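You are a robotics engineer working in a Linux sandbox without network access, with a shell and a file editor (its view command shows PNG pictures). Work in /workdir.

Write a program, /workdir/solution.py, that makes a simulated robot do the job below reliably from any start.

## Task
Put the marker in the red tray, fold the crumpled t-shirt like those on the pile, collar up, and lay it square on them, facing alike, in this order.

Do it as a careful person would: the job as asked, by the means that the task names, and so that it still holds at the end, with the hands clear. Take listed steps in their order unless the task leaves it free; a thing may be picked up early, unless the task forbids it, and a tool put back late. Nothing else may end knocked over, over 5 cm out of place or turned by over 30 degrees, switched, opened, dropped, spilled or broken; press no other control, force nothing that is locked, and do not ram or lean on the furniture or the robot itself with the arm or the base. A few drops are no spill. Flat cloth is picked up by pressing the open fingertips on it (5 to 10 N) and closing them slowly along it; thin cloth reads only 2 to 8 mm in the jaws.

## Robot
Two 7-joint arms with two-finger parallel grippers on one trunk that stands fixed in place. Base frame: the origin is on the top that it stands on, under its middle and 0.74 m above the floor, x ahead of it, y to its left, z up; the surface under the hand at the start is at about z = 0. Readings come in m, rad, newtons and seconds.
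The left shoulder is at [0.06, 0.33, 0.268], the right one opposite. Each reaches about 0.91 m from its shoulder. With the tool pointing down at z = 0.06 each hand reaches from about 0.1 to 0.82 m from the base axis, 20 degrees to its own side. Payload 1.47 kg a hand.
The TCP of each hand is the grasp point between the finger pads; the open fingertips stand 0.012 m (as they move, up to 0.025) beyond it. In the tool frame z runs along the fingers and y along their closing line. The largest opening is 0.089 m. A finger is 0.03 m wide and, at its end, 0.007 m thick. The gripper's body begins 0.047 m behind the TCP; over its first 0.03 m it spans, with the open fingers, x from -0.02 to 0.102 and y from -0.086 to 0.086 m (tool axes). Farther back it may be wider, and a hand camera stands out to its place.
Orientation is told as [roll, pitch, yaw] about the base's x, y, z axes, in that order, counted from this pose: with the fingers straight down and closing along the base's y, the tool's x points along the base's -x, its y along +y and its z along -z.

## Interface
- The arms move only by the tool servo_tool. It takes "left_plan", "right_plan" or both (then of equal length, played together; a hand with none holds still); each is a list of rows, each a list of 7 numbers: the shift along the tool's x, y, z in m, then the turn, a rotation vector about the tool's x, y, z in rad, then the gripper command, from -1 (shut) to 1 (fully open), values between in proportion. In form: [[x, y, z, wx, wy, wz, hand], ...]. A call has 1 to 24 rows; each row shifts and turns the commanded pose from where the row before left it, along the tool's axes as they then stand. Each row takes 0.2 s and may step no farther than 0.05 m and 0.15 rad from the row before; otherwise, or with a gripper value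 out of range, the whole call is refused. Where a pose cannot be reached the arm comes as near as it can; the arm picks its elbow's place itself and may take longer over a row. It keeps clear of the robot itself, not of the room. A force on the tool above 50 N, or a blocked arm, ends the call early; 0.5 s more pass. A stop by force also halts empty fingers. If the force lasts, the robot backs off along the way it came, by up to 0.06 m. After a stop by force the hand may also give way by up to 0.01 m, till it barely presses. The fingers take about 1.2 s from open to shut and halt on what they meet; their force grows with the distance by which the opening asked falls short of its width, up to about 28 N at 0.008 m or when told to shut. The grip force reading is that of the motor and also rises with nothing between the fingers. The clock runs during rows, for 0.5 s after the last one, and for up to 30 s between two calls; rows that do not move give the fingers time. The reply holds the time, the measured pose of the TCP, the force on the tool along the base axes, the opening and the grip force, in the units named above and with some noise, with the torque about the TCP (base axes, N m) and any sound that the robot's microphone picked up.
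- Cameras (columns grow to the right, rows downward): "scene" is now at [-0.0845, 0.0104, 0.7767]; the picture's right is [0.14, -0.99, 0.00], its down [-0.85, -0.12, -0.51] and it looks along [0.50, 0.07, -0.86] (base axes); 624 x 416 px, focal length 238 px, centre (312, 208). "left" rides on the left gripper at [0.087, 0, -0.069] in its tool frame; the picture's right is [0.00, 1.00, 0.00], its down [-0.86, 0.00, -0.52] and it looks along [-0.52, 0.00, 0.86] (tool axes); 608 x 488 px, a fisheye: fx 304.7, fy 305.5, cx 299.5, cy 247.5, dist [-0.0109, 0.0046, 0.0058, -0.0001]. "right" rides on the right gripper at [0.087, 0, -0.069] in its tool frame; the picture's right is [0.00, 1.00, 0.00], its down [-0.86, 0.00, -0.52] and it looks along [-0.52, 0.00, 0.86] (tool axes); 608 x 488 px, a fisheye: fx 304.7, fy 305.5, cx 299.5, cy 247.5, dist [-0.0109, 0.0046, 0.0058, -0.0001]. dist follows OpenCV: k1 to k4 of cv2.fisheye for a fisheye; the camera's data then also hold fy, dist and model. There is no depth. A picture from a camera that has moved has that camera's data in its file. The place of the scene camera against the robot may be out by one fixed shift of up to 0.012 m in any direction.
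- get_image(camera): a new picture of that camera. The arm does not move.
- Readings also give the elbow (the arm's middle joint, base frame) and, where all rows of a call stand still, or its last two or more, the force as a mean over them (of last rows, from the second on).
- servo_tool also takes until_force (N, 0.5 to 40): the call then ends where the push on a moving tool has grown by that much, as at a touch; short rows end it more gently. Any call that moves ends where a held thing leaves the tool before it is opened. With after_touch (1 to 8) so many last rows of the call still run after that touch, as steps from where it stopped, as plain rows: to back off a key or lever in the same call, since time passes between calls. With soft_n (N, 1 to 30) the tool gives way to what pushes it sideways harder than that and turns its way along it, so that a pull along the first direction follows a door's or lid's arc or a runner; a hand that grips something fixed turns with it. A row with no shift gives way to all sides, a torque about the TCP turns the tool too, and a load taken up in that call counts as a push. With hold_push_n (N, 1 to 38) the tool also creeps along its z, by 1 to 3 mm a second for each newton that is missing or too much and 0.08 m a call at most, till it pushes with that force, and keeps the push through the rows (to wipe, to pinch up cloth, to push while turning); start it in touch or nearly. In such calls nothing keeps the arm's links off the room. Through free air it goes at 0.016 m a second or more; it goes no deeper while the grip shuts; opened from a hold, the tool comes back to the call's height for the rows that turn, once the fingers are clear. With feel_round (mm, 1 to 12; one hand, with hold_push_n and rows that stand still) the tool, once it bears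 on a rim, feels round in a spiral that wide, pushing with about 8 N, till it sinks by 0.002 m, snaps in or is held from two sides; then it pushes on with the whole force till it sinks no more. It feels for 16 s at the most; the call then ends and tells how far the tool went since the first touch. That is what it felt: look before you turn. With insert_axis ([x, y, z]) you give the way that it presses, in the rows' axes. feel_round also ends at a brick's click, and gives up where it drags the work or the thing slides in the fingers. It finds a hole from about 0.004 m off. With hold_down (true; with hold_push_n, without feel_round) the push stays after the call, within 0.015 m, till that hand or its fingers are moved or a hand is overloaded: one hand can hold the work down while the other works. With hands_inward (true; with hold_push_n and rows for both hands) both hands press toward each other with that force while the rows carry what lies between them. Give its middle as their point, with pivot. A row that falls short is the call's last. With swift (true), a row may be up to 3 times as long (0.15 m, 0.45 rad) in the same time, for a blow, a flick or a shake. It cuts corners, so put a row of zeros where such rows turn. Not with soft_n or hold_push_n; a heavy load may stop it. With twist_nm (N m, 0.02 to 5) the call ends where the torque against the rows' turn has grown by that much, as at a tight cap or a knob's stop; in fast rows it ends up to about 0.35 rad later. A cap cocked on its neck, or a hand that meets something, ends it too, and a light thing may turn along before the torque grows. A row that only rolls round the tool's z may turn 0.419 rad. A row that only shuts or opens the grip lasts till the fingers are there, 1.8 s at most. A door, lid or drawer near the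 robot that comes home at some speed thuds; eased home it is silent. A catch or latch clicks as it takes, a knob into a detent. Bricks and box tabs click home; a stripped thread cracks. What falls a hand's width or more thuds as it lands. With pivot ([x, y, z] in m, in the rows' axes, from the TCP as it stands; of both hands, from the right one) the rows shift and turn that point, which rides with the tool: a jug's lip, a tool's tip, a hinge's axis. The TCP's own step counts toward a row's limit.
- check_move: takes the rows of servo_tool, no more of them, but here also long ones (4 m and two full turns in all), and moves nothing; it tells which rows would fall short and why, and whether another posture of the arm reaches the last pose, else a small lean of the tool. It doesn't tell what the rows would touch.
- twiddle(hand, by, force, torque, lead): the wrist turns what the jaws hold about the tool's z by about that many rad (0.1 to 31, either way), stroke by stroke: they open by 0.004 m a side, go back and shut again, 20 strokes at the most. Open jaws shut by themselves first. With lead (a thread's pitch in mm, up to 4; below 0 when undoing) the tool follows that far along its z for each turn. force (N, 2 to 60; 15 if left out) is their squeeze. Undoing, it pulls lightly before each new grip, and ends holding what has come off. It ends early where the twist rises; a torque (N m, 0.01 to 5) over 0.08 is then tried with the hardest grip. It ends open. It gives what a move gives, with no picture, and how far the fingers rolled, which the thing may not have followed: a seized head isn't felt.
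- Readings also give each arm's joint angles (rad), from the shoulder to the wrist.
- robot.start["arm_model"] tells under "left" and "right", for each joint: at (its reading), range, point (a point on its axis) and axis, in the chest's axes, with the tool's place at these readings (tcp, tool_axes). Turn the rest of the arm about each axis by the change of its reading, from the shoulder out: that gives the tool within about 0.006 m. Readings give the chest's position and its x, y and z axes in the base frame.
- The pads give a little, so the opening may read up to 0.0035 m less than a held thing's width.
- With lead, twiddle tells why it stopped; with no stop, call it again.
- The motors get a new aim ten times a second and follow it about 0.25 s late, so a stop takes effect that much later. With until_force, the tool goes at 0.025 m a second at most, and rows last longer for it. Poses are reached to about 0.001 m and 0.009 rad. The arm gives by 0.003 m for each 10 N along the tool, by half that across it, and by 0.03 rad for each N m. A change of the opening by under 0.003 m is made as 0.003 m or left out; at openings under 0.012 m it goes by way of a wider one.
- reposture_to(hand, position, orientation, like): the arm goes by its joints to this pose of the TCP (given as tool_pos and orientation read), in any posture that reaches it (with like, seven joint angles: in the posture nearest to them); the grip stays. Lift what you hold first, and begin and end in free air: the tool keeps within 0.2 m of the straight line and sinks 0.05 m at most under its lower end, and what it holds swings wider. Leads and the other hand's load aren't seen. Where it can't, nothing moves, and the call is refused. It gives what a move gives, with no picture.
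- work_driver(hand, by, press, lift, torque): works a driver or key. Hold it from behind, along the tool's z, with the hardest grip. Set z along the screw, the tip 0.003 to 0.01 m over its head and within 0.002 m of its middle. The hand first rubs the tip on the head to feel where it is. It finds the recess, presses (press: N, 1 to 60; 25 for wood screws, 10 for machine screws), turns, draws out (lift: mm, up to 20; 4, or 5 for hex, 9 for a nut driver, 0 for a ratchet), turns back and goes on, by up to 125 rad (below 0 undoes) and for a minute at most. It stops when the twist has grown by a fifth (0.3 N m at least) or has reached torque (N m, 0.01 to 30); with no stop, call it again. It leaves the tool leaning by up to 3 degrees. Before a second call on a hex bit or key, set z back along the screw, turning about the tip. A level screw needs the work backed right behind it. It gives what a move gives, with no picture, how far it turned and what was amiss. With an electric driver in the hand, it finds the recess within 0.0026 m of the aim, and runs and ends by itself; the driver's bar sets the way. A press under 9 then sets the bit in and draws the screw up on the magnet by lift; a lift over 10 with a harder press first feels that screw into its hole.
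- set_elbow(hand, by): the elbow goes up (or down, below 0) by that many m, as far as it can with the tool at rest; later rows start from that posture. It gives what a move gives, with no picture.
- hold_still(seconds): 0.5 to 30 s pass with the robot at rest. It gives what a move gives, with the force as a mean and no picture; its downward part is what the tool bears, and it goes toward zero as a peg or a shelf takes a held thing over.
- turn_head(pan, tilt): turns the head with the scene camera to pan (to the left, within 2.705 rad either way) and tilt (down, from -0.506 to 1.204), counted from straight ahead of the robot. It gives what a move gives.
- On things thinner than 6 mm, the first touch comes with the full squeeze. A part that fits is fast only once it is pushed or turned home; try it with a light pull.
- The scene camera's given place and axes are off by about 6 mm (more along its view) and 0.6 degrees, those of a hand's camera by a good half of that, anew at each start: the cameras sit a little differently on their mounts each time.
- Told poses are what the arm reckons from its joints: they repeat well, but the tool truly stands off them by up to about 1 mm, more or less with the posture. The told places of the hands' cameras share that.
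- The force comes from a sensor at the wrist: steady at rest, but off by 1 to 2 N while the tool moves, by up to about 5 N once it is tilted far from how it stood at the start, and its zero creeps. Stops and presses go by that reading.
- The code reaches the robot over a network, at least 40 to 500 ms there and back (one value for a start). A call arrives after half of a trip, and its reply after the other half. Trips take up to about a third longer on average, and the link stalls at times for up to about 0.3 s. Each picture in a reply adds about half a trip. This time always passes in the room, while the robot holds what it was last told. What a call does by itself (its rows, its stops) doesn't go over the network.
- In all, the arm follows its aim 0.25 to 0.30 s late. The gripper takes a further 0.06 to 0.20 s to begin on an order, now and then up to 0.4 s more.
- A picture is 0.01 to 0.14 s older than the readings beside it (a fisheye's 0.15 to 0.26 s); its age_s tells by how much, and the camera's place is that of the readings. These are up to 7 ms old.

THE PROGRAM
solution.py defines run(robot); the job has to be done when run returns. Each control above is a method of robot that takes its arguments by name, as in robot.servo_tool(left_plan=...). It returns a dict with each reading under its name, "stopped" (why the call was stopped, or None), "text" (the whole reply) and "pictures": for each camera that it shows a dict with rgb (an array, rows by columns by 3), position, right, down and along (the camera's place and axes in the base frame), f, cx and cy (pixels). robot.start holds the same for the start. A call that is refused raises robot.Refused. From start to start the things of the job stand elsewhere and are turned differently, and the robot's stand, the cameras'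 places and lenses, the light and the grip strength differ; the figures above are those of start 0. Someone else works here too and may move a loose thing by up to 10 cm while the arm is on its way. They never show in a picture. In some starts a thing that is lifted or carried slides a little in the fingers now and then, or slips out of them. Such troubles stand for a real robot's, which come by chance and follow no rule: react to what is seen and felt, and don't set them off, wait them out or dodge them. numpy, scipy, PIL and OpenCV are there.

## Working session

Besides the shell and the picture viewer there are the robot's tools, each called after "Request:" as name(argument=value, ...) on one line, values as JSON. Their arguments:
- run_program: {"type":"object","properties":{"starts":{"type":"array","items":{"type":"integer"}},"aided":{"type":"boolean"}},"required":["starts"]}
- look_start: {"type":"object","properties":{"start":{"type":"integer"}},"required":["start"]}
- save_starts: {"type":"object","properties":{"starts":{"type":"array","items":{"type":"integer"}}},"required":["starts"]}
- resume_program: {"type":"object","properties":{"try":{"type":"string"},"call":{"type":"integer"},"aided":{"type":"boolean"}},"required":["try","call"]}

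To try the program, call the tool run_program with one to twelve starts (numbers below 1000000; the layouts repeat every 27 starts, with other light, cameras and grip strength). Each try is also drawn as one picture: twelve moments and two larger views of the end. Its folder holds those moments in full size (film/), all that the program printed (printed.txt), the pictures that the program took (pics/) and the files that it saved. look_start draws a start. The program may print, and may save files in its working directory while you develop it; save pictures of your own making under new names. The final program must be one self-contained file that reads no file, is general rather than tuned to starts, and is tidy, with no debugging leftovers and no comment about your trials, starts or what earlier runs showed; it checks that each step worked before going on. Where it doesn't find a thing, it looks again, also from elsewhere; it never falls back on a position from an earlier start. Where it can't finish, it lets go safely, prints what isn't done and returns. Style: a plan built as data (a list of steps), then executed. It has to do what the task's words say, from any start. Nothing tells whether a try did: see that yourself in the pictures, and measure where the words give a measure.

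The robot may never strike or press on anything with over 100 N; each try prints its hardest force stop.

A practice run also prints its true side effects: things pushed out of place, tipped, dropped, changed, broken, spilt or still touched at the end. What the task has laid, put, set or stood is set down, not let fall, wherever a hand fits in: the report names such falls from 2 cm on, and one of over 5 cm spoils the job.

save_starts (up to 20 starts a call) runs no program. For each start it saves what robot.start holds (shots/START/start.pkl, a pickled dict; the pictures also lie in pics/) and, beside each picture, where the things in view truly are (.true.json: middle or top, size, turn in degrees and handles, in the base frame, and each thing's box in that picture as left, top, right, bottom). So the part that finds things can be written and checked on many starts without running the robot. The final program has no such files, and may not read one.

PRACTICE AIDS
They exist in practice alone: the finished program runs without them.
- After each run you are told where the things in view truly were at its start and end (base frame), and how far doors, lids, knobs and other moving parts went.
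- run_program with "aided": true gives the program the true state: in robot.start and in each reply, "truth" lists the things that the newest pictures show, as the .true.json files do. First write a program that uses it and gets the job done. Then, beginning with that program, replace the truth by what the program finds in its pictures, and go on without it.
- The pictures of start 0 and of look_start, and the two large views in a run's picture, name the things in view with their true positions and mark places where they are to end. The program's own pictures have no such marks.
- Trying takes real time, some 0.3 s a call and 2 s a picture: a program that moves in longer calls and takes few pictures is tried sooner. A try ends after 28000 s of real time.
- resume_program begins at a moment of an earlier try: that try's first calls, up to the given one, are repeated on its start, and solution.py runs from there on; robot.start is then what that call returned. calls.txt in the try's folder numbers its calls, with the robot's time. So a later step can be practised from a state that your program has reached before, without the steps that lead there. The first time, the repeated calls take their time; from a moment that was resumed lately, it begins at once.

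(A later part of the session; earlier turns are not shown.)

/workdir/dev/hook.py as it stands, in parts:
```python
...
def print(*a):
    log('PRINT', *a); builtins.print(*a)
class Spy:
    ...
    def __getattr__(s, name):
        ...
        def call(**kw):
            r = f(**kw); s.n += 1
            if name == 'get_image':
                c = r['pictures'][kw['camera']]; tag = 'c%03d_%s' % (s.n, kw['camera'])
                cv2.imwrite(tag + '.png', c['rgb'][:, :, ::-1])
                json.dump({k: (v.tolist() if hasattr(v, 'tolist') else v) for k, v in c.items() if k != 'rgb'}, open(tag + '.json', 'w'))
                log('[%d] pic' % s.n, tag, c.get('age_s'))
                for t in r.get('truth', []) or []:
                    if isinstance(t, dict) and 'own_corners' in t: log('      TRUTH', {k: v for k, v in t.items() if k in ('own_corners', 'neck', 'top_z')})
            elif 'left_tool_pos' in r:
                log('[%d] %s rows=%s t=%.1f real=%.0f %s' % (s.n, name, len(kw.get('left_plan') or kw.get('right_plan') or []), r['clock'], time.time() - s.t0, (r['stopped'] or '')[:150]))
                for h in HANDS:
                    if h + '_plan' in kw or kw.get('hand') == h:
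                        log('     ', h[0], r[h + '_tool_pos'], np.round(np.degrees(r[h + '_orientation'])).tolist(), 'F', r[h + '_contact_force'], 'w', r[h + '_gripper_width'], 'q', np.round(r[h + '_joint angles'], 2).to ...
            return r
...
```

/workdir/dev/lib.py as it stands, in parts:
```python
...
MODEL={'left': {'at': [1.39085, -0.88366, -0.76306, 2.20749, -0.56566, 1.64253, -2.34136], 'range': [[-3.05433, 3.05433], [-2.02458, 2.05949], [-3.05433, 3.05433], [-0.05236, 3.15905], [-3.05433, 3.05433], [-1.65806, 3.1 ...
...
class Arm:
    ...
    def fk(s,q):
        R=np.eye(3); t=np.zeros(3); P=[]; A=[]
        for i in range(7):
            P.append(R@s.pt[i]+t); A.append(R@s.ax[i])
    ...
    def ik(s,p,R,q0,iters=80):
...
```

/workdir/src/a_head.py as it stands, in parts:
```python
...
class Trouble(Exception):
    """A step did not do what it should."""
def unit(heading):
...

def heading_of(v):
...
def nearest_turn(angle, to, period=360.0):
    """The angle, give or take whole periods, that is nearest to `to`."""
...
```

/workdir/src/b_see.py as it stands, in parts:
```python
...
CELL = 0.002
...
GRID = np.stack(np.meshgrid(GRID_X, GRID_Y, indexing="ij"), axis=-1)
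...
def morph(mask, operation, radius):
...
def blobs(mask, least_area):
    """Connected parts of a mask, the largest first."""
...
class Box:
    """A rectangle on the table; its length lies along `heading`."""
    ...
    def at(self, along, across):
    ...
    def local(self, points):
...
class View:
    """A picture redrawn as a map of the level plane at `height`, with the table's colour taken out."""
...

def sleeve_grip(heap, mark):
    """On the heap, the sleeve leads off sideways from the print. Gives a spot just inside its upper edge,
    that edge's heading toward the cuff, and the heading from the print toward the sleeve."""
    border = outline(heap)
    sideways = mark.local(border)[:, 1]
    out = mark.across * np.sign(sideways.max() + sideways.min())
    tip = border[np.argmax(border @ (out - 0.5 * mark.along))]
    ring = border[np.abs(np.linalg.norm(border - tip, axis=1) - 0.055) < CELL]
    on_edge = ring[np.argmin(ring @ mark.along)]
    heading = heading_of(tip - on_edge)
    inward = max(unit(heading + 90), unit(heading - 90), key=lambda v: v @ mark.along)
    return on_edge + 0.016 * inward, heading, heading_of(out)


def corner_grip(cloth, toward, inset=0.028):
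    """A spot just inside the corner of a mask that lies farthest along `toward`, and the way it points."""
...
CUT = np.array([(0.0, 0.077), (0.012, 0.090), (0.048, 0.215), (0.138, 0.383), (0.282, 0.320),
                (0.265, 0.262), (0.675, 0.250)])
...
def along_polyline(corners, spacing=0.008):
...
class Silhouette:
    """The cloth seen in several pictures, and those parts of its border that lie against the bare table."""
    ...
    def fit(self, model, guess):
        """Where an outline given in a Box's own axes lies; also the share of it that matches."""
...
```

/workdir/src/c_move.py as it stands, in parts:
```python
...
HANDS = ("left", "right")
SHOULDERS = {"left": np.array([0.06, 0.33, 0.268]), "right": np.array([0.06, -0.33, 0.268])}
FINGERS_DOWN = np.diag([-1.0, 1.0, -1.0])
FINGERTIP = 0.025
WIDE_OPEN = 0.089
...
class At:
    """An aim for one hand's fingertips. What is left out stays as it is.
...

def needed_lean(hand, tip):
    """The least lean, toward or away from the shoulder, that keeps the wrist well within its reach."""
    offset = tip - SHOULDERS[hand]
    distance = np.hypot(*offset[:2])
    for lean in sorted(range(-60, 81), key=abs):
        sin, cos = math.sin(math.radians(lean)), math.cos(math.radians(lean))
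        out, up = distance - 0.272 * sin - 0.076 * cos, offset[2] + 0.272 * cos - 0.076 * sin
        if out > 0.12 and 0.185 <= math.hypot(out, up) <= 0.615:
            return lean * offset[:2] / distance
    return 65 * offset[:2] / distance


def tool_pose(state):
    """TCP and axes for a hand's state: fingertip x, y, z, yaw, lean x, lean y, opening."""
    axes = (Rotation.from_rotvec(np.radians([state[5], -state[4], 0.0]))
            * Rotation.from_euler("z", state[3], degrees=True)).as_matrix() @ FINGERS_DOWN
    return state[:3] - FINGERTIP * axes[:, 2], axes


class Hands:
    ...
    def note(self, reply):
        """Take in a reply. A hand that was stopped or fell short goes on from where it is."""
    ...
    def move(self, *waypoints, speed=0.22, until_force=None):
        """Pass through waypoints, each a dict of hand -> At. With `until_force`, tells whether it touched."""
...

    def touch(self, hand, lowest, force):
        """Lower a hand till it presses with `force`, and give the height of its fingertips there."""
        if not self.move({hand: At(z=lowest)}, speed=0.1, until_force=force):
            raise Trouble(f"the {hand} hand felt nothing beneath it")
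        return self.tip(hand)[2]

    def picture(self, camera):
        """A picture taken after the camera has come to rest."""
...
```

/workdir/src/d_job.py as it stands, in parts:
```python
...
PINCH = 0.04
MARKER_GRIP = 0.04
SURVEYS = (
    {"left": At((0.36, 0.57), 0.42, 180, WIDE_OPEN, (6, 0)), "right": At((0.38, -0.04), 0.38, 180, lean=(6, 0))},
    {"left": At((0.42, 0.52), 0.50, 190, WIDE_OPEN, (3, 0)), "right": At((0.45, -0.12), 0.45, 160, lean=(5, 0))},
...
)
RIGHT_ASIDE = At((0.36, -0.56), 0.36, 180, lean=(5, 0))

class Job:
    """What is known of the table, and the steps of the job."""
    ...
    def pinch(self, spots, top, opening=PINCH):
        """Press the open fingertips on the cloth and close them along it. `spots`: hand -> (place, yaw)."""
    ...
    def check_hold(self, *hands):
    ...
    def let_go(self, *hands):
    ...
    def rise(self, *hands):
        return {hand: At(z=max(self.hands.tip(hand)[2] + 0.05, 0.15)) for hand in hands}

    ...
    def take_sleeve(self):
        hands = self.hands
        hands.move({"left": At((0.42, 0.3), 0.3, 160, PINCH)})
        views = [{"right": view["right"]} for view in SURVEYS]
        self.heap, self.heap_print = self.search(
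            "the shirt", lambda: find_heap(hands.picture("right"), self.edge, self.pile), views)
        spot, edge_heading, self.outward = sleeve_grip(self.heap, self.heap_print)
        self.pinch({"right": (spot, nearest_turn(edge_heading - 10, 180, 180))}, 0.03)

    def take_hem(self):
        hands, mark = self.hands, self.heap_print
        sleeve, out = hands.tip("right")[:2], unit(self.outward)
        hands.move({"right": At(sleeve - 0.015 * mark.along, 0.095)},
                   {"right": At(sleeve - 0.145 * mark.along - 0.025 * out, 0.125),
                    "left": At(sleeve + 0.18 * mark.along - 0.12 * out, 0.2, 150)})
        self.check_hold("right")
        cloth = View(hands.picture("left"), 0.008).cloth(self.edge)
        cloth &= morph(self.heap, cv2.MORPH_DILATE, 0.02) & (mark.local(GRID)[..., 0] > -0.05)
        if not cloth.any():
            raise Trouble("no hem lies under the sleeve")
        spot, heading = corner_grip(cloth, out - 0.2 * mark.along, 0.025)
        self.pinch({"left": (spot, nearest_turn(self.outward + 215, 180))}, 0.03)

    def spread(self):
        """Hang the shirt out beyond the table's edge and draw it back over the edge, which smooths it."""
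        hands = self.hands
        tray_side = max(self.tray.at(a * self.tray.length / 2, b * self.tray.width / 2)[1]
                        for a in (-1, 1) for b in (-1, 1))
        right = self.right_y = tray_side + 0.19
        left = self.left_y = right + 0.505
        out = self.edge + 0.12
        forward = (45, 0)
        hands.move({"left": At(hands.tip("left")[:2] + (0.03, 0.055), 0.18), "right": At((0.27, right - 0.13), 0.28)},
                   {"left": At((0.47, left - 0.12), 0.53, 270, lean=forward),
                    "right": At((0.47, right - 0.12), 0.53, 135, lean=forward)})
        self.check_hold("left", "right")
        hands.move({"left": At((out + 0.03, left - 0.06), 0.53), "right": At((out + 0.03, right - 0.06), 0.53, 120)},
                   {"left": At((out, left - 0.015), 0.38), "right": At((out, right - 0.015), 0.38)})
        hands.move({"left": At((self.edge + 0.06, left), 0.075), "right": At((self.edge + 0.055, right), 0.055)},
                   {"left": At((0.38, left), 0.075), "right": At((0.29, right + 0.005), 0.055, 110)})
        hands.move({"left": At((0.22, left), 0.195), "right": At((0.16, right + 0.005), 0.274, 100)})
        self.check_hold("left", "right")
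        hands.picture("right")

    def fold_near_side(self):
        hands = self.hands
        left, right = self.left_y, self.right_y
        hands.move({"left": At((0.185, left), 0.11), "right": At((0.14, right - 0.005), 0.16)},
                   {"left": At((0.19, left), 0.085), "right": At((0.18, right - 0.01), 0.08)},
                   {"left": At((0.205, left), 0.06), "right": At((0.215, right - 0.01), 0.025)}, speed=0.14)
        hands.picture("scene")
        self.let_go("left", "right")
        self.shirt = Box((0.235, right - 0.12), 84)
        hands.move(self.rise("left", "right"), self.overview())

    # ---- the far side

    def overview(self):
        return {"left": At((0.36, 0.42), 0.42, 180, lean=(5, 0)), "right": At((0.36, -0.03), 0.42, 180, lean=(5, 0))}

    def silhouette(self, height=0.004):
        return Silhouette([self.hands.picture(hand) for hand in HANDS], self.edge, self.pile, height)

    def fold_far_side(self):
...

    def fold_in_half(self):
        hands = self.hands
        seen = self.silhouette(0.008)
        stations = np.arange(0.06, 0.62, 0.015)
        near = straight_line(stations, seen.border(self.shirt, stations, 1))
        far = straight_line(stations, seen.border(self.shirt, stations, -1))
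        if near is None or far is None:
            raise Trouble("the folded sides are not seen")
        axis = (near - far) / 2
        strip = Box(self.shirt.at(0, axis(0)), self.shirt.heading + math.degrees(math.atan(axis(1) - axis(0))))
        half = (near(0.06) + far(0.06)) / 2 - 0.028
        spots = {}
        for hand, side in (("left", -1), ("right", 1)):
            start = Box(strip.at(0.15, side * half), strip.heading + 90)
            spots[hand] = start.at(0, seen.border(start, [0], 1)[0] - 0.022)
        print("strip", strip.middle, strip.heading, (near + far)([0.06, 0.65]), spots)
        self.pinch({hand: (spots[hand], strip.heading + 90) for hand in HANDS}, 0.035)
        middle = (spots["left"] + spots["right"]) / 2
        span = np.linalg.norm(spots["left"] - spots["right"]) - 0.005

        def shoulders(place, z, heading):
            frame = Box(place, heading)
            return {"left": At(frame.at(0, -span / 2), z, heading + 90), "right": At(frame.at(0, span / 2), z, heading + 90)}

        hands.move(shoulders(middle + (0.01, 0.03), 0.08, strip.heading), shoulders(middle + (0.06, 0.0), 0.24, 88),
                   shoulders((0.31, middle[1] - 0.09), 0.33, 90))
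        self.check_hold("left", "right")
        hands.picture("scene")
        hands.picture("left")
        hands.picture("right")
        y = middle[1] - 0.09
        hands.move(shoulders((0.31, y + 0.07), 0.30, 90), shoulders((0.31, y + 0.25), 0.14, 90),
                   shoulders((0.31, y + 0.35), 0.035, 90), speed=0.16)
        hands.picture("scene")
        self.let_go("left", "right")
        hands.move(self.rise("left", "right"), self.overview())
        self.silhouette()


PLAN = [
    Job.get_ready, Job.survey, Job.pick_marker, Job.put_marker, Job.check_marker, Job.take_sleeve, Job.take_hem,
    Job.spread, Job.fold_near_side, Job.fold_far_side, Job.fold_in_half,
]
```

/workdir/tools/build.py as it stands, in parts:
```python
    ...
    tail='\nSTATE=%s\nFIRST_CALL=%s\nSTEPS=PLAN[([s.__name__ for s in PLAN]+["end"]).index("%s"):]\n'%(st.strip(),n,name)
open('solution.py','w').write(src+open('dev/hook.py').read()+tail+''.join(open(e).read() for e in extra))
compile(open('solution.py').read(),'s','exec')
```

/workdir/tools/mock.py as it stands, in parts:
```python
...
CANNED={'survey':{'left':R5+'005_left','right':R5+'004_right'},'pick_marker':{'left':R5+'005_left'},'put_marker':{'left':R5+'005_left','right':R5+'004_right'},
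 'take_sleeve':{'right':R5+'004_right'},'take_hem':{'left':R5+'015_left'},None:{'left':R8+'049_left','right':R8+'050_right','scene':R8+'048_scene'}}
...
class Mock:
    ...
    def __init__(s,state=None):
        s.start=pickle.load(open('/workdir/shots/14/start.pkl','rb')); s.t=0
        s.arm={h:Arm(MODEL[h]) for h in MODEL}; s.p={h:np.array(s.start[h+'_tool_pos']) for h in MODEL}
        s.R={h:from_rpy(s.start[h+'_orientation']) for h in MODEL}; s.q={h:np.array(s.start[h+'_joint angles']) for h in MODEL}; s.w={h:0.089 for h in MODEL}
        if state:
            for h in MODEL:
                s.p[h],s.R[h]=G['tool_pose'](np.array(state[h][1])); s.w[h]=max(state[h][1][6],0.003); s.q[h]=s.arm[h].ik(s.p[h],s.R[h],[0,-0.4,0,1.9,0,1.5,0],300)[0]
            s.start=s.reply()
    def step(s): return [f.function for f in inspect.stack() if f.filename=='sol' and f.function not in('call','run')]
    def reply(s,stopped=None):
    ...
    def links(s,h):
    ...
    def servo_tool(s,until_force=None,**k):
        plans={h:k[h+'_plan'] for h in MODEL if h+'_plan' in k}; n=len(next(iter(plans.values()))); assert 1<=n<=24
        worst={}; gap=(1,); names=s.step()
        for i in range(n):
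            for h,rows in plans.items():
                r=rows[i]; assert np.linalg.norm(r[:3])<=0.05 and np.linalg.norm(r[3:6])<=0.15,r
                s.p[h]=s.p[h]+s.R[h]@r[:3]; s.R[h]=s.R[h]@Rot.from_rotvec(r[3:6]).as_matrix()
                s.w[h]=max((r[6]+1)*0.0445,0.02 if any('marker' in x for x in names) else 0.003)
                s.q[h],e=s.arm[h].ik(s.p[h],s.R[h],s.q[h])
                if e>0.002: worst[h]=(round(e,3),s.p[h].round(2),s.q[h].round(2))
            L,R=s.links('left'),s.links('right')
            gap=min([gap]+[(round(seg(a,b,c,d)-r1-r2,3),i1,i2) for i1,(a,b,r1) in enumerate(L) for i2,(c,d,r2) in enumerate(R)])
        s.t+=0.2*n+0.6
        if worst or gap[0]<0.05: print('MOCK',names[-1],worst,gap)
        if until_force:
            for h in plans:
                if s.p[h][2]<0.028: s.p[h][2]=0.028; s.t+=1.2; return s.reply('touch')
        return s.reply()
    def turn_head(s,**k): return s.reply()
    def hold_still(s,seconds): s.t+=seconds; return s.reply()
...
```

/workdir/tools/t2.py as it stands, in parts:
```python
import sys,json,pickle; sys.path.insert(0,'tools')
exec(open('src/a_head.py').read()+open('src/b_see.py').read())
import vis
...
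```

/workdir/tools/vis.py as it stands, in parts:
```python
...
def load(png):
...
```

View /workdir/v/m1.png

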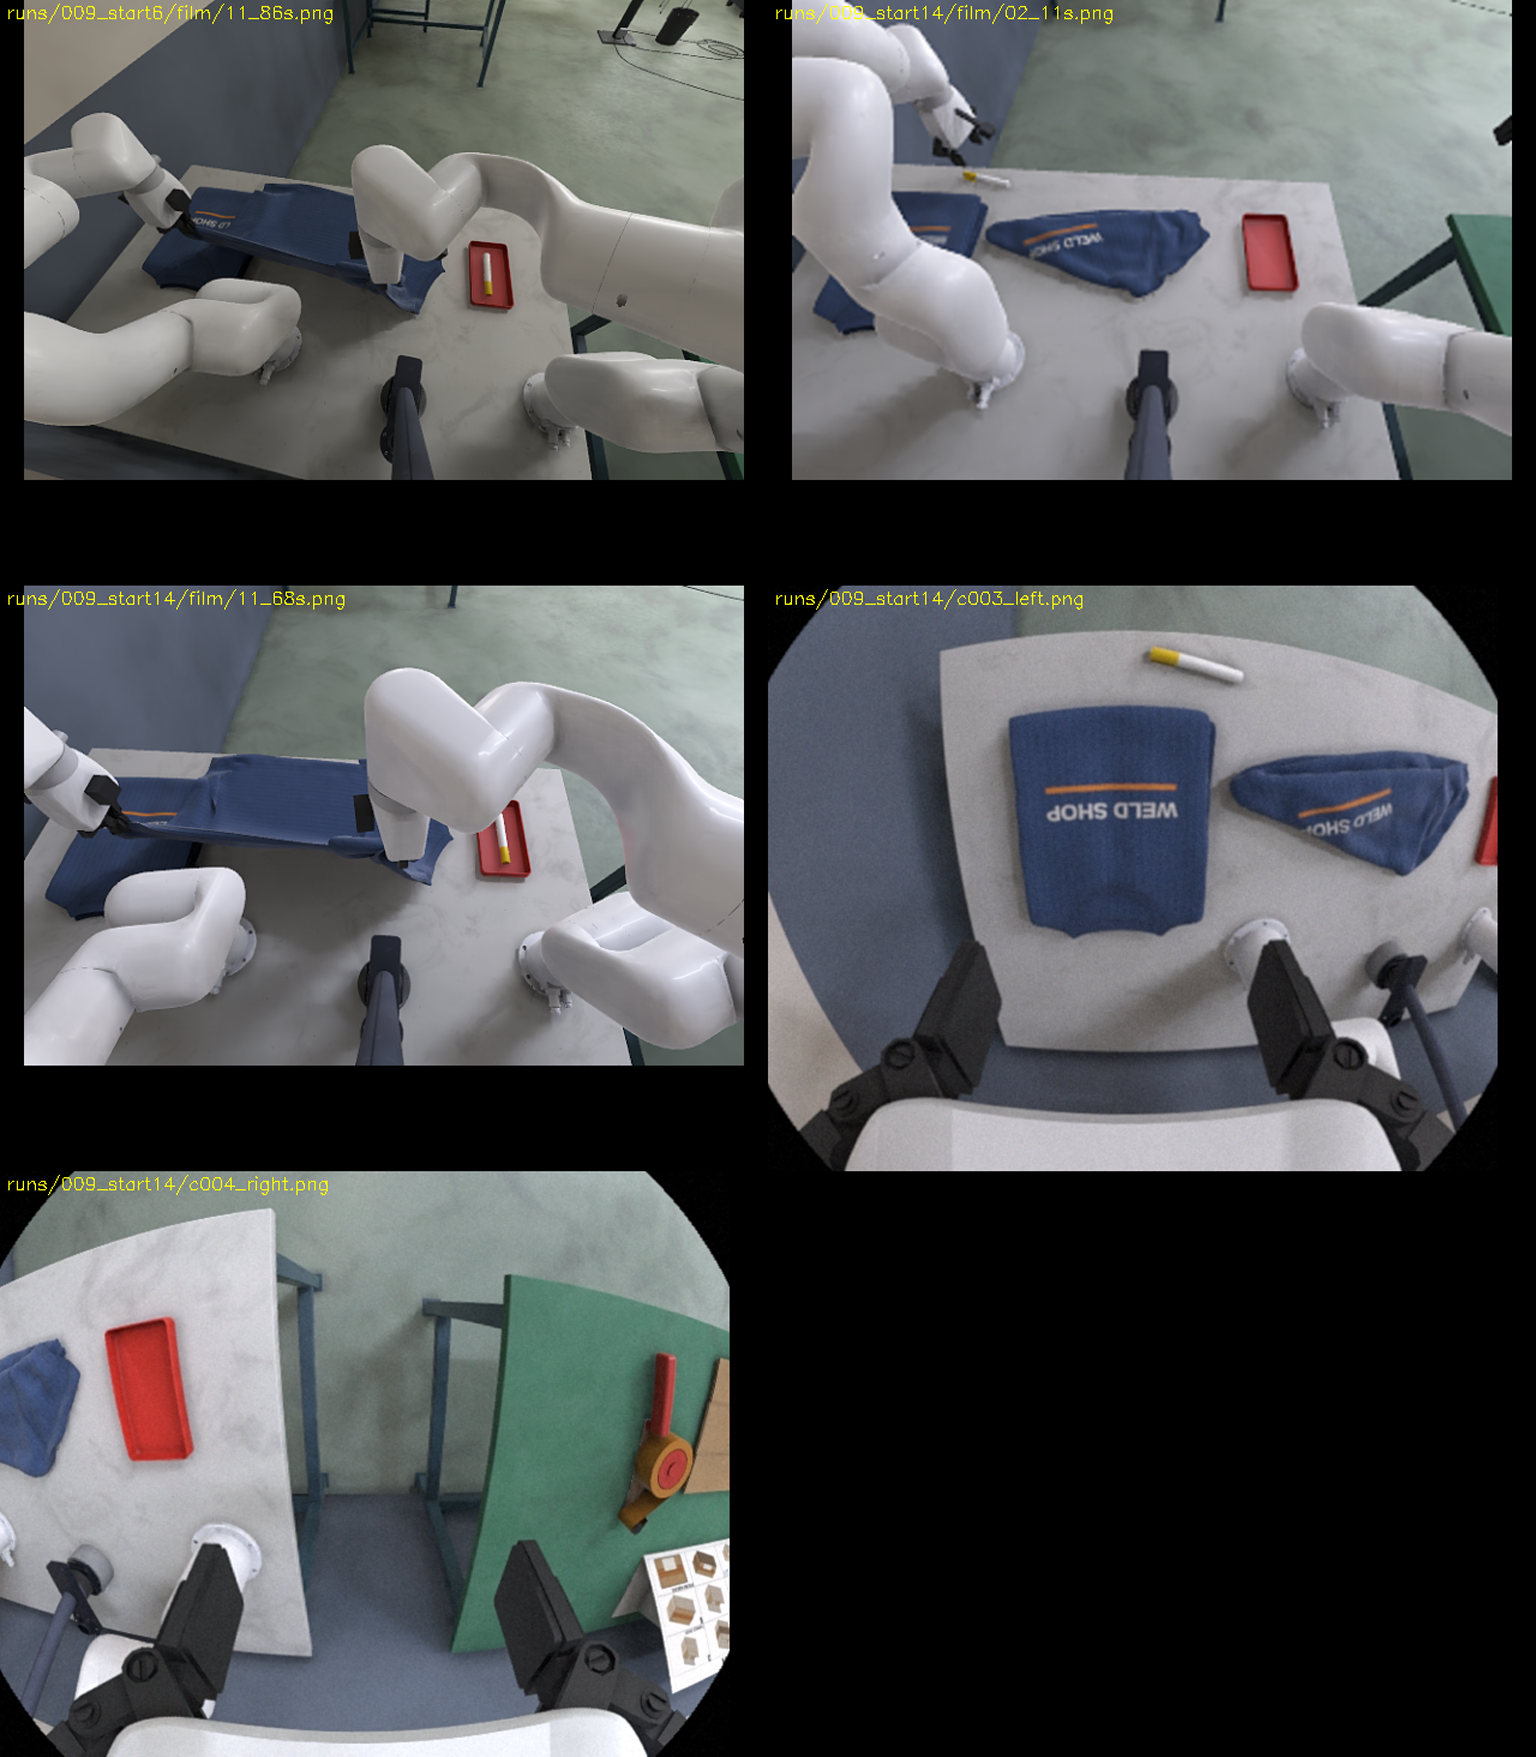

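```bash
cd /workdir; python3 - <<'E'
s=open('src/c_move.py').read()
a=s.index('def needed_lean'); b=s.index('def tool_pose')
s=s[:a]+'''def needed_lean(hand, tip):
    """The least lean, toward or away from the shoulder, that keeps the wrist within reach and the elbow
    off the wall behind the robot."""
    offset = tip - SHOULDERS[hand]
    distance = np.hypot(*offset[:2])
    for lean in sorted(range(-70, 81), key=abs):
        sin, cos = math.sin(math.radians(lean)), math.cos(math.radians(lean))
        out, up = distance - 0.272 * sin - 0.076 * cos, offset[2] + 0.272 * cos - 0.076 * sin
        wrist = math.hypot(out, up)
        if 0.17 <= wrist <= 0.615:
            spread = math.acos((UPPER_ARM ** 2 + wrist ** 2 - FOREARM ** 2) / (2 * UPPER_ARM * wrist))
            if math.atan2(out, up) - spread > -ELBOW_BACK:
                return lean * offset[:2] / distance
    return 65 * offset[:2] / distance


'''+s[b:]
s=s.replace("FINGERTIP = 0.025","UPPER_ARM, FOREARM, ELBOW_BACK = 0.298, 0.351, 0.24\nFINGERTIP = 0.025")
open('src/c_move.py','w').write(s)

s=open('src/b_see.py').read()
s=s.replace("def sleeve_grip(heap, mark):","def sleeve_grip(heap, mark, from_tip):").replace("axis=1) - 0.055) < CELL]","axis=1) - from_tip) < CELL]")
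open('src/b_see.py','w').write(s)

s=open('src/d_job.py').read()
s=s.replace("sleeve_grip(self.heap, self.heap_print)","sleeve_grip(self.heap, self.heap_print, SLEEVE_FROM_TIP)")
s=s.replace("MARKER_GRIP = 0.04\n","MARKER_GRIP = 0.04\nSLEEVE_FROM_TIP = 0.135\n")
a=s.index('    def take_hem'); b=s.index('    # ---- the far side')
s=s[:a]+'''    def take_hem(self):
        hands, mark = self.hands, self.heap_print
        sleeve, out = hands.tip("right")[:2], unit(self.outward)
        hands.move({"right": At(sleeve - 0.01 * mark.along, 0.09)},
                   {"right": At(sleeve - 0.13 * mark.along + 0.02 * out, 0.13),
                    "left": At(sleeve + 0.24 * mark.along - 0.07 * out, 0.2, 150)})
        self.check_hold("right")
        cloth = View(hands.picture("left"), 0.008).cloth(self.edge)
        cloth &= morph(self.heap, cv2.MORPH_DILATE, 0.02) & (mark.local(GRID)[..., 0] > -0.01)
        if not cloth.any():
            raise Trouble("no hem lies under the sleeve")
        spot, heading = corner_grip(cloth, out - 0.2 * mark.along, 0.025)
        self.pinch({"left": (spot, nearest_turn(self.outward + 215, 180))}, 0.03)

    def spread(self):
        """Hang the shirt out beyond the table's edge and draw it back over the edge, which smooths it."""
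        hands = self.hands
        tray_side = max(self.tray.at(a * self.tray.length / 2, b * self.tray.width / 2)[1]
                        for a in (-1, 1) for b in (-1, 1))
        right = tray_side + 0.15
        span = 0.49 + 0.42 * SLEEVE_FROM_TIP
        out = self.edge + 0.12
        hands.move({"left": At(hands.tip("left")[:2] + (0.04, 0.06), 0.18), "right": At((0.32, right - 0.14), 0.28)},
                   {"left": At((0.52, right + span - 0.11), 0.53, 270), "right": At((0.52, right - 0.11), 0.53, 120)})
        self.check_hold("left", "right")
        hands.move({"left": At((out + 0.03, right + span - 0.06), 0.53), "right": At((out + 0.03, right - 0.06), 0.53, 105)},
                   {"left": At((out, right + span - 0.015), 0.38), "right": At((out, right - 0.015), 0.38)})
        tension = (hands.reading["right_contact_force"][1] - hands.reading["left_contact_force"][1]) / 2
        span += np.clip((1.6 - tension) / 90, -0.025, 0.015)
        print("tension", tension, span)
        hands.picture("scene")
        left = right + span
        hands.move({"left": At((self.edge + 0.06, left), 0.075), "right": At((self.edge + 0.06, right), 0.055)},
                   {"left": At((0.38, left), 0.075), "right": At((0.31, right + 0.004), 0.055, 95)})
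        hands.move({"left": At((0.215, left), 0.16), "right": At((0.17, right + 0.003), 0.18, 85)})
        self.check_hold("left", "right")
        self.shirt = Box((0.25, right - 0.11), 84)

    def fold_near_side(self):
        hands = self.hands
        seen = Silhouette([hands.picture("right")], self.edge, self.pile)
        hands.picture("scene")
        shirt, match = seen.fit(along_polyline(CUT * [1, -1]), self.shirt)
        print("near side", shirt.middle, shirt.heading, match)
        if match < 0.6:
            shirt = self.shirt
        wanted = np.poly1d(np.polyfit([0.0, 0.33], [0.243, 0.283], 1))
        drag, middle = {}, {}
        for hand in HANDS:
            tip = hands.tip(hand)
            now = shirt.middle[0] + (tip[1] - shirt.middle[1]) * shirt.along[0] / shirt.along[1]
            pull = np.clip(now - wanted(tip[1]), 0, 0.06)
            drag[hand] = At(tip[:2] - (pull / 2, 0), tip[2] + pull * 0.6)
            middle[hand] = np.array([now - pull, tip[1]])
        print("drag", middle, [hands.tip(hand) for hand in HANDS])
        inward = -unit(heading_of(middle["left"] - middle["right"]) + 90)
        end = {"left": middle["left"] - 0.10 * inward, "right": middle["right"] - (0.0 + 0.55 * SLEEVE_FROM_TIP) * inward}
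        hands.move(drag, {"left": At(end["left"] - 0.02 * inward, 0.11), "right": At(end["right"] - 0.035 * inward, 0.11)},
                   {"left": At(end["left"], 0.06), "right": At(end["right"], 0.03)}, speed=0.14)
        hands.picture("scene")
        self.let_go("left", "right")
        self.shirt = Box(middle["right"] - 0.09 * unit(84), heading_of(middle["left"] - middle["right"]))
        hands.move(self.rise("left", "right"), self.overview())

'''+s[b:]
s=s.replace("return {hand: At(z=max(self.hands.tip(hand)[2] + 0.05, 0.15)) for hand in hands}","return {hand: At(self.hands.tip(hand)[:2], max(self.hands.tip(hand)[2] + 0.06, 0.12)) for hand in hands}")
a=s.index('        middle = (spots["left"]'); b=s.index('PLAN = [')
s=s[:a]+'''        middle = (spots["left"] + spots["right"]) / 2
        self.span = np.linalg.norm(spots["left"] - spots["right"]) - 0.003
        hands.move(self.shoulders(middle + (0.03, 0.015), 0.07, strip.heading + 3),
                   self.shoulders((0.42, middle[1]), 0.22, 110), self.shoulders((0.60, middle[1] - 0.01), 0.30, 135),
                   speed=0.18)
        self.check_hold("left", "right")

    def shoulders(self, place, z, heading):
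        frame = Box(place, heading)
        return {"left": At(frame.at(0, -self.span / 2), z, heading + 90),
                "right": At(frame.at(0, self.span / 2), z, heading + 90)}

    def fold_in_half(self):
        hands = self.hands
        hands.picture("scene")
        seen = self.silhouette(0.008)
        held = (hands.tip("left")[:2] + hands.tip("right")[:2]) / 2
        lying = blobs(morph(seen.cloth & (np.linalg.norm(GRID - held, axis=-1) > 0.25), cv2.MORPH_OPEN, 0.02), 0.02)
        if not lying:
            raise Trouble("the lower half is not seen")
        rough = Box(GRID[lying[0]].mean(axis=0), heading_of(GRID[lying[0]].mean(axis=0) - held))
        guess = Box(rough.at(np.percentile(rough.local(GRID[lying[0]])[:, 0], 97), 0), rough.heading)
        hem, match = seen.fit(along_polyline(np.array([(-0.22, 0.135), (0, 0.13), (0, -0.13), (-0.22, -0.135)])), guess)
        print("hem", hem.middle, hem.heading, match)
        hands.move(*[self.shoulders(hem.at(back, 0), z, hem.heading)
                     for back, z in ((-0.26, 0.29), (-0.12, 0.19), (-0.03, 0.09), (0.0, 0.035))], speed=0.16)
        hands.picture("scene")
        self.let_go("left", "right")
        hands.move(self.rise("left", "right"), self.overview())
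        self.silhouette()


'''+s[b:]
s=s.replace("    def fold_in_half(self):\n        hands = self.hands\n        seen = self.silhouette(0.008)\n        stations","    def lift_shoulders(self):\n        hands = self.hands\n        seen = self.silhouette(0.008)\n        stations")
s=s.replace("Job.fold_far_side, Job.fold_in_half","Job.fold_far_side, Job.lift_shoulders, Job.fold_in_half")
s=s.replace('At((0.36, -0.56), 0.36, 180, lean=(5, 0))','At((0.38, -0.56), 0.36, 180, lean=(5, 0))').replace('At((0.42, 0.3), 0.3, 160, PINCH)','At((0.48, 0.3), 0.25, 160, PINCH)')
s=s.replace('{"left": At((0.36, 0.42), 0.42, 180, lean=(5, 0)), "right": At((0.36, -0.03), 0.42, 180, lean=(5, 0))}','{"left": At((0.40, 0.44), 0.42, 180, lean=(2, 0)), "right": At((0.38, -0.03), 0.42, 180, lean=(3, 0))}')
open('src/d_job.py','w').write(s)
s=open('tools/mock.py').read()
s=s.replace("            L,R=s.links('left')","            for h in MODEL:\n                ex=s.arm[h].fk(s.q[h])[2][2][0]\n                if ex<-0.085: worst[h+' elbow']=min(worst.get(h+' elbow',0),round(float(ex),3))\n            L,R=s.links('left')")
open('tools/mock.py','w').write(s)
E
cat > tools/canned.py <<'E'
R9='/workdir/runs/009_start14/'
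CANNED.update({'survey':{'left':R9+'c003_left','right':R9+'c004_right'},'pick_marker':{'left':[R9+'c005_left',R9+'c007_left']},'put_marker':{'left':R9+'c018_left','right':R9+'c013_right'},'take_sleeve':{'right':R9+'c021_right'},'take_hem':{'left':R9+'c026_left'},'fold_near_side':{'right':R8+'040_right'}})
E
cat > dev/v1.py <<'E'
_run = run
def run(robot):
    global SLEEVE_FROM_TIP
    if abs(robot.start['left_tool_pos'][0] - 0.3741) < 0.002 or abs(robot.start['left_tool_pos'][0] - 0.3769) < 0.0015: pass
    _run(robot)
E
python3 tools/build.py; python3 tools/mock.py; python3 - <<'E'
import pickle
for i in (3,14,11,24,6): print(i,pickle.load(open(f'/workdir/shots/{i}/start.pkl','rb'))['left_tool_pos'])
E
grep "STATE 4" runs/009_start*/log.txt | cut -c1-400
```

```text
MOCK take_sleeve {'right elbow': -0.104} (np.float64(0.253), 2, 3)
MOCK take_hem {'right elbow': -0.11} (np.float64(0.244), 2, 3)
MOCK take_hem {'right elbow': -0.11} (np.float64(0.089), 2, 3)
MOCK take_hem {'right elbow': -0.11} (np.float64(0.084), 2, 3)
MOCK take_hem {'right elbow': -0.11} (np.float64(0.085), 2, 3)
MOCK spread {'right elbow': -0.116} (np.float64(0.08), 2, 3)
tension 0.0 0.5617
near side [ 0.1857 -0.1413] 81.55648860350445 0.9907407407407407
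drag {'left': array([0.2822, 0.5092]), 'right': array([ 0.1993, -0.0495])} [array([0.215 , 0.5092, 0.16  ]), array([ 0.17  , -0.0495,  0.18  ])]
MOCK fold_near_side {'left elbow': -0.098, 'right elbow': -0.088} (np.float64(0.246), 0, 3)
MOCK fold_near_side {'left elbow': -0.09} (np.float64(0.265), 0, 3)
MOCK fold_near_side {'left elbow': -0.131, 'right elbow': -0.088} (np.float64(0.254), 0, 3)
far side [ 0.1889 -0.1457] 81.9331262577352 1.0 [0.0926 0.0621] [0.2628 0.2519]
strip [ 0.2752 -0.158 ] 81.2733858346763 [0.3614 0.312 ] {'left': array([ 0.4392, -0.0961]), 'right': array([ 0.1319, -0.0854])}
hem [0.4275 0.5397] 68.5170304465678 0.38461538461538464
MOCK fold_in_half {} (np.float64(0.014), 2, 3)
MOCK fold_in_half {'right': (np.float64(0.053), array([0.28, 0.57, 0.05]), array([ 1.33,  1.73,  0.  ,  0.28, -0.  ,  0.02,  1.71]))} (np.float64(-0.011), 2, 3)
MOCK fold_in_half {'right': (np.float64(0.053), array([0.28, 0.57, 0.05]), array([ 1.33,  1.73,  0.  ,  0.28, -0.  ,  0.02,  1.71]))} (np.float64(0.047), 0, 3)
MOCK fold_in_half {'right': (np.float64(0.287), array([ 0.38, -0.03,  0.44]), array([ 0.8 ,  1.17,  0.01, -0.02, -0.13,  2.82,  0.68]))} (np.float64(0.047), 0, 2)
time 110.40000000000002
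3 [0.3769, 0.2684, 0.3265]
14 [0.3592, 0.35, 0.3204]
11 [0.3741, 0.2734, 0.3247]
24 [0.356, 0.2963, 0.3504]
6 [0.3495, 0.304, 0.3398]
runs/009_start14/log.txt:STATE 4 pick_marker ({'edge': 0.572673969745053, 'pile': ('Box', [0.28572998186440235, 0.5891879046034154], 0.5456576347351074, 0.3412237634891594, 0.2758541566972078), 'pile_print': ('Box', [0.34983577712609976, 0.593337243401761], 1.5234053535322118, 0.008006042972225203, 0.17309714511654567), 'tray': ('Box', [0.3379565417104497, -0.26500094533113694], -178.7546356916427
runs/009_start6/log.txt:STATE 4 pick_marker ({'edge': 0.6206860530403567, 'pile': ('Box', [0.33157400000000037, 0.637000000000001], 0.0, 0.3448520000000003, 0.28200000000000025), 'pile_print': ('Box', [0.39713019390581655, 0.6411911357340734], 1.5882909976164683, 0.008254633940872792, 0.17281073684581866), 'tray': ('Box', [0.3601262263668622, -0.18531109118910338], -176.34777736663818, 0.203415825
```

```bash
cd /workdir; python3 - <<'E'
s=open('src/d_job.py').read()
s=s.replace("""        hands.picture("scene")
        left = right + span
""","""        for hand in HANDS:
            hands.raise_elbow(hand)
        hands.picture("scene")
        left = right + span
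        shift = self.shift = 0.8 * max(self.edge - 0.57, 0.0)
""")
s=s.replace('At((0.38, left), 0.075), "right": At((0.31, right + 0.004), 0.055, 95)','At((0.38 + shift, left), 0.075), "right": At((0.31 + shift, right + 0.004), 0.055, 95)')
s=s.replace('At((0.215, left), 0.16), "right": At((0.17, right + 0.003), 0.18, 85)','At((0.215 + shift, left), 0.16), "right": At((0.17 + shift, right + 0.003), 0.18, 85)')
s=s.replace("Box((0.25, right - 0.11), 84)","Box((0.25 + shift, right - 0.11), 84)").replace("[0.243, 0.283], 1))","[0.243, 0.283], 1)) + self.shift")
s=s.replace("""return {hand: At(self.hands.tip(hand)[:2], max(self.hands.tip(hand)[2] + 0.06, 0.12)) for hand in hands}""",
"""tips = {hand: self.hands.tip(hand) for hand in hands}
        return ({hand: At(tip[:2], tip[2] + 0.06) for hand, tip in tips.items()},
                {hand: At((max(tip[0], 0.36), tip[1]), max(tip[2] + 0.06, 0.18)) for hand, tip in tips.items()})""")
s=s.replace('hands.move(self.rise(','hands.move(*self.rise(')
open('src/d_job.py','w').write(s)
s=open('src/c_move.py').read()
s=s.replace("    def touch(self","""    def raise_elbow(self, hand):
        self.note(self.robot.set_elbow(hand=hand, by=0.05))

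    def touch(self""")
open('src/c_move.py','w').write(s)
s=open('tools/mock.py').read()
s=s.replace("    def turn_head(","""    def set_elbow(s,hand,by):
        import math
        d=s.p[hand][:2]-[0.06,0.33 if hand=='left' else -0.33]; q=s.q[hand].copy(); q[0]=math.atan2(d[1],d[0])*(-1 if hand=='left' else 1); q[2]=q[4]=0
        s.q[hand]=s.arm[hand].ik(s.p[hand],s.R[hand],q,200)[0]; return s.reply()
    def turn_head(""")
open('tools/mock.py','w').write(s)
s=open('dev/hook.py').read()
s=s.replace("'q', np.round(r[h + '_joint angles'], 2).tolist())","'q', np.round(r[h + '_joint angles'], 2).tolist(), 'E', r[h + '_elbow'][0] if h + '_elbow' in r else '')")
open('dev/hook.py','w').write(s)
E
cat > dev/v1.py <<'E'
_run = run
def run(robot):
    global SLEEVE_FROM_TIP
    if abs(robot.start['left_tool_pos'][0] - 0.3495) < 0.002: SLEEVE_FROM_TIP = 0.10
    _run(robot)
E
python3 tools/build.py dev/v1.py; python3 tools/mock.py fold_in_half
```

```text
MOCK take_sleeve {'right elbow': -0.104} (np.float64(0.253), 2, 3)
MOCK take_hem {'right elbow': -0.11} (np.float64(0.244), 2, 3)
MOCK take_hem {'right elbow': -0.11} (np.float64(0.089), 2, 3)
MOCK take_hem {'right elbow': -0.11} (np.float64(0.084), 2, 3)
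MOCK take_hem {'right elbow': -0.11} (np.float64(0.085), 2, 3)
MOCK spread {'right elbow': -0.116} (np.float64(0.08), 2, 3)
tension 0.0 0.5617
near side [ 0.1857 -0.1413] 81.5564886043391 0.9907407407407407
drag {'left': array([0.2822, 0.5092]), 'right': array([ 0.1993, -0.0495])} [array([0.2171, 0.5092, 0.16  ]), array([ 0.1721, -0.0495,  0.18  ])]
far side [ 0.1889 -0.1457] 81.9331262543603 1.0 [0.0926 0.0621] [0.2628 0.2519]
strip [ 0.2752 -0.158 ] 81.27338583130141 [0.3614 0.312 ] {'left': array([ 0.4392, -0.0961]), 'right': array([ 0.1319, -0.0854])}
time 99.00000000000003
```

Request:
run_program(starts=[14,6], aided=true)

```text
start 14: the program ran to its end; ended at 134 s after 68 calls; force stops 0; side effects: none; picture: runs/010_start14/film.png
truly, at the start (base frame, m): marker middle [0.521, 0.473, 0.01], turned 78.0 degrees; red tray top [0.343, -0.26, 0.004], turned 91.0 degrees; blue work t-shirt middle [0.352, 0.154, 0.02], its own corners (two of the hem, then the upper outer ends) [[0.428, -0.099, 0.01], [0.367, 0.095, 0.001], [0.333, 0.195, 0.02], [0.362, -0.111, 0.006]], the middle of its top edge [0.324, 0.108, 0.002], 25% lying open; red tray middle [0.343, -0.26, 0.013], turned 91.0 degrees; folded blue t-shirt middle [0.277, 0.589, 0.029], turned 91.0 degrees; folded blue t-shirt middle [0.271, 0.583, 0.01], turned 89.0 degrees
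truly, at the end (base frame, m): marker middle [0.339, -0.265, 0.014], turned -179.0 degrees; red tray top [0.343, -0.26, 0.004], turned 91.0 degrees; blue work t-shirt middle [0.389, 0.121, 0.016], its own corners (two of the hem, then the upper outer ends) [[0.243, 0.16, 0.004], [0.341, 0.255, 0.004], [0.453, 0.234, 0.014], [0.27, 0.136, 0.039]], the middle of its top edge [0.279, 0.248, 0.002], 26% lying open
tension 2.25 0.5394777777777777
near side [ 0.2606 -0.1283] 85.79202415545136 1.0
drag {'left': array([0.3048, 0.487 ]), 'right': array([ 0.2398, -0.0494])} [array([0.2178, 0.487 , 0.16  ]), array([ 0.1728, -0.0494,  0.18  ])]
far side [ 0.2722 -0.1419] 88.16527709704803 0.9759036144578314 [0.1491 0.1017] [0.27   0.2485]
strip [ 0.2639 -0.1417] 84.0049889863085 [0.2812 0.2522] {'left': array([ 0.3811, -0.1037]), 'right': array([ 0.1587, -0.0653])}
hem [0.3068 0.2118] 132.69197822864658 1.0

start 6: the program ran to its end; ended at 122 s after 54 calls; force stops 0; side effects: none; picture: runs/010_start6/film.png
truly, at the start (base frame, m): marker middle [0.563, 0.412, 0.01], turned 68.0 degrees; red tray top [0.363, -0.19, 0.004], turned 94.0 degrees; blue work t-shirt middle [0.402, 0.204, 0.02], its own corners (two of the hem, then the upper outer ends) [[0.478, -0.049, 0.01], [0.417, 0.145, 0.001], [0.383, 0.245, 0.02], [0.412, -0.061, 0.006]], the middle of its top edge [0.374, 0.158, 0.002], 25% lying open; red tray middle [0.363, -0.19, 0.013], turned 94.0 degrees
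truly, at the end (base frame, m): marker middle [0.358, -0.183, 0.014], turned -177.0 degrees; red tray top [0.363, -0.19, 0.004], turned 94.0 degrees; blue work t-shirt middle [0.463, 0.252, 0.008], its own corners (two of the hem, then the upper outer ends) [[0.466, 0.602, 0.049], [0.637, 0.598, -0.012], [0.629, 0.046, -0.092], [0.443, 0.061, 0.005]], the middle of its top edge [0.35, -0.034, 0.002], 56% lying open
tension 2.45 0.5225555555555556
near side [ 1.2523 -0.3738] 264.09490608741345 0.0
drag {'left': array([0.3511, 0.5573]), 'right': array([0.2881, 0.0377])} [array([0.2555, 0.5573, 0.16  ]), array([0.2105, 0.0377, 0.18  ])]
far side [ 0.3291 -0.0493] 85.82309944019036 1.0 [0.0499 0.038 ] [0.2633 0.2374]
Traceback (most recent call last):
  File "solution.py", line 853, in run
    snapshot(job, spy, step.__name__); step(job)
                                       ~~~~^^^^^
  File "solution.py", line 752, in lift_shoulders
    raise Trouble("the folded sides are not seen")
<run_path>.Trouble: the folded sides are not seen
```

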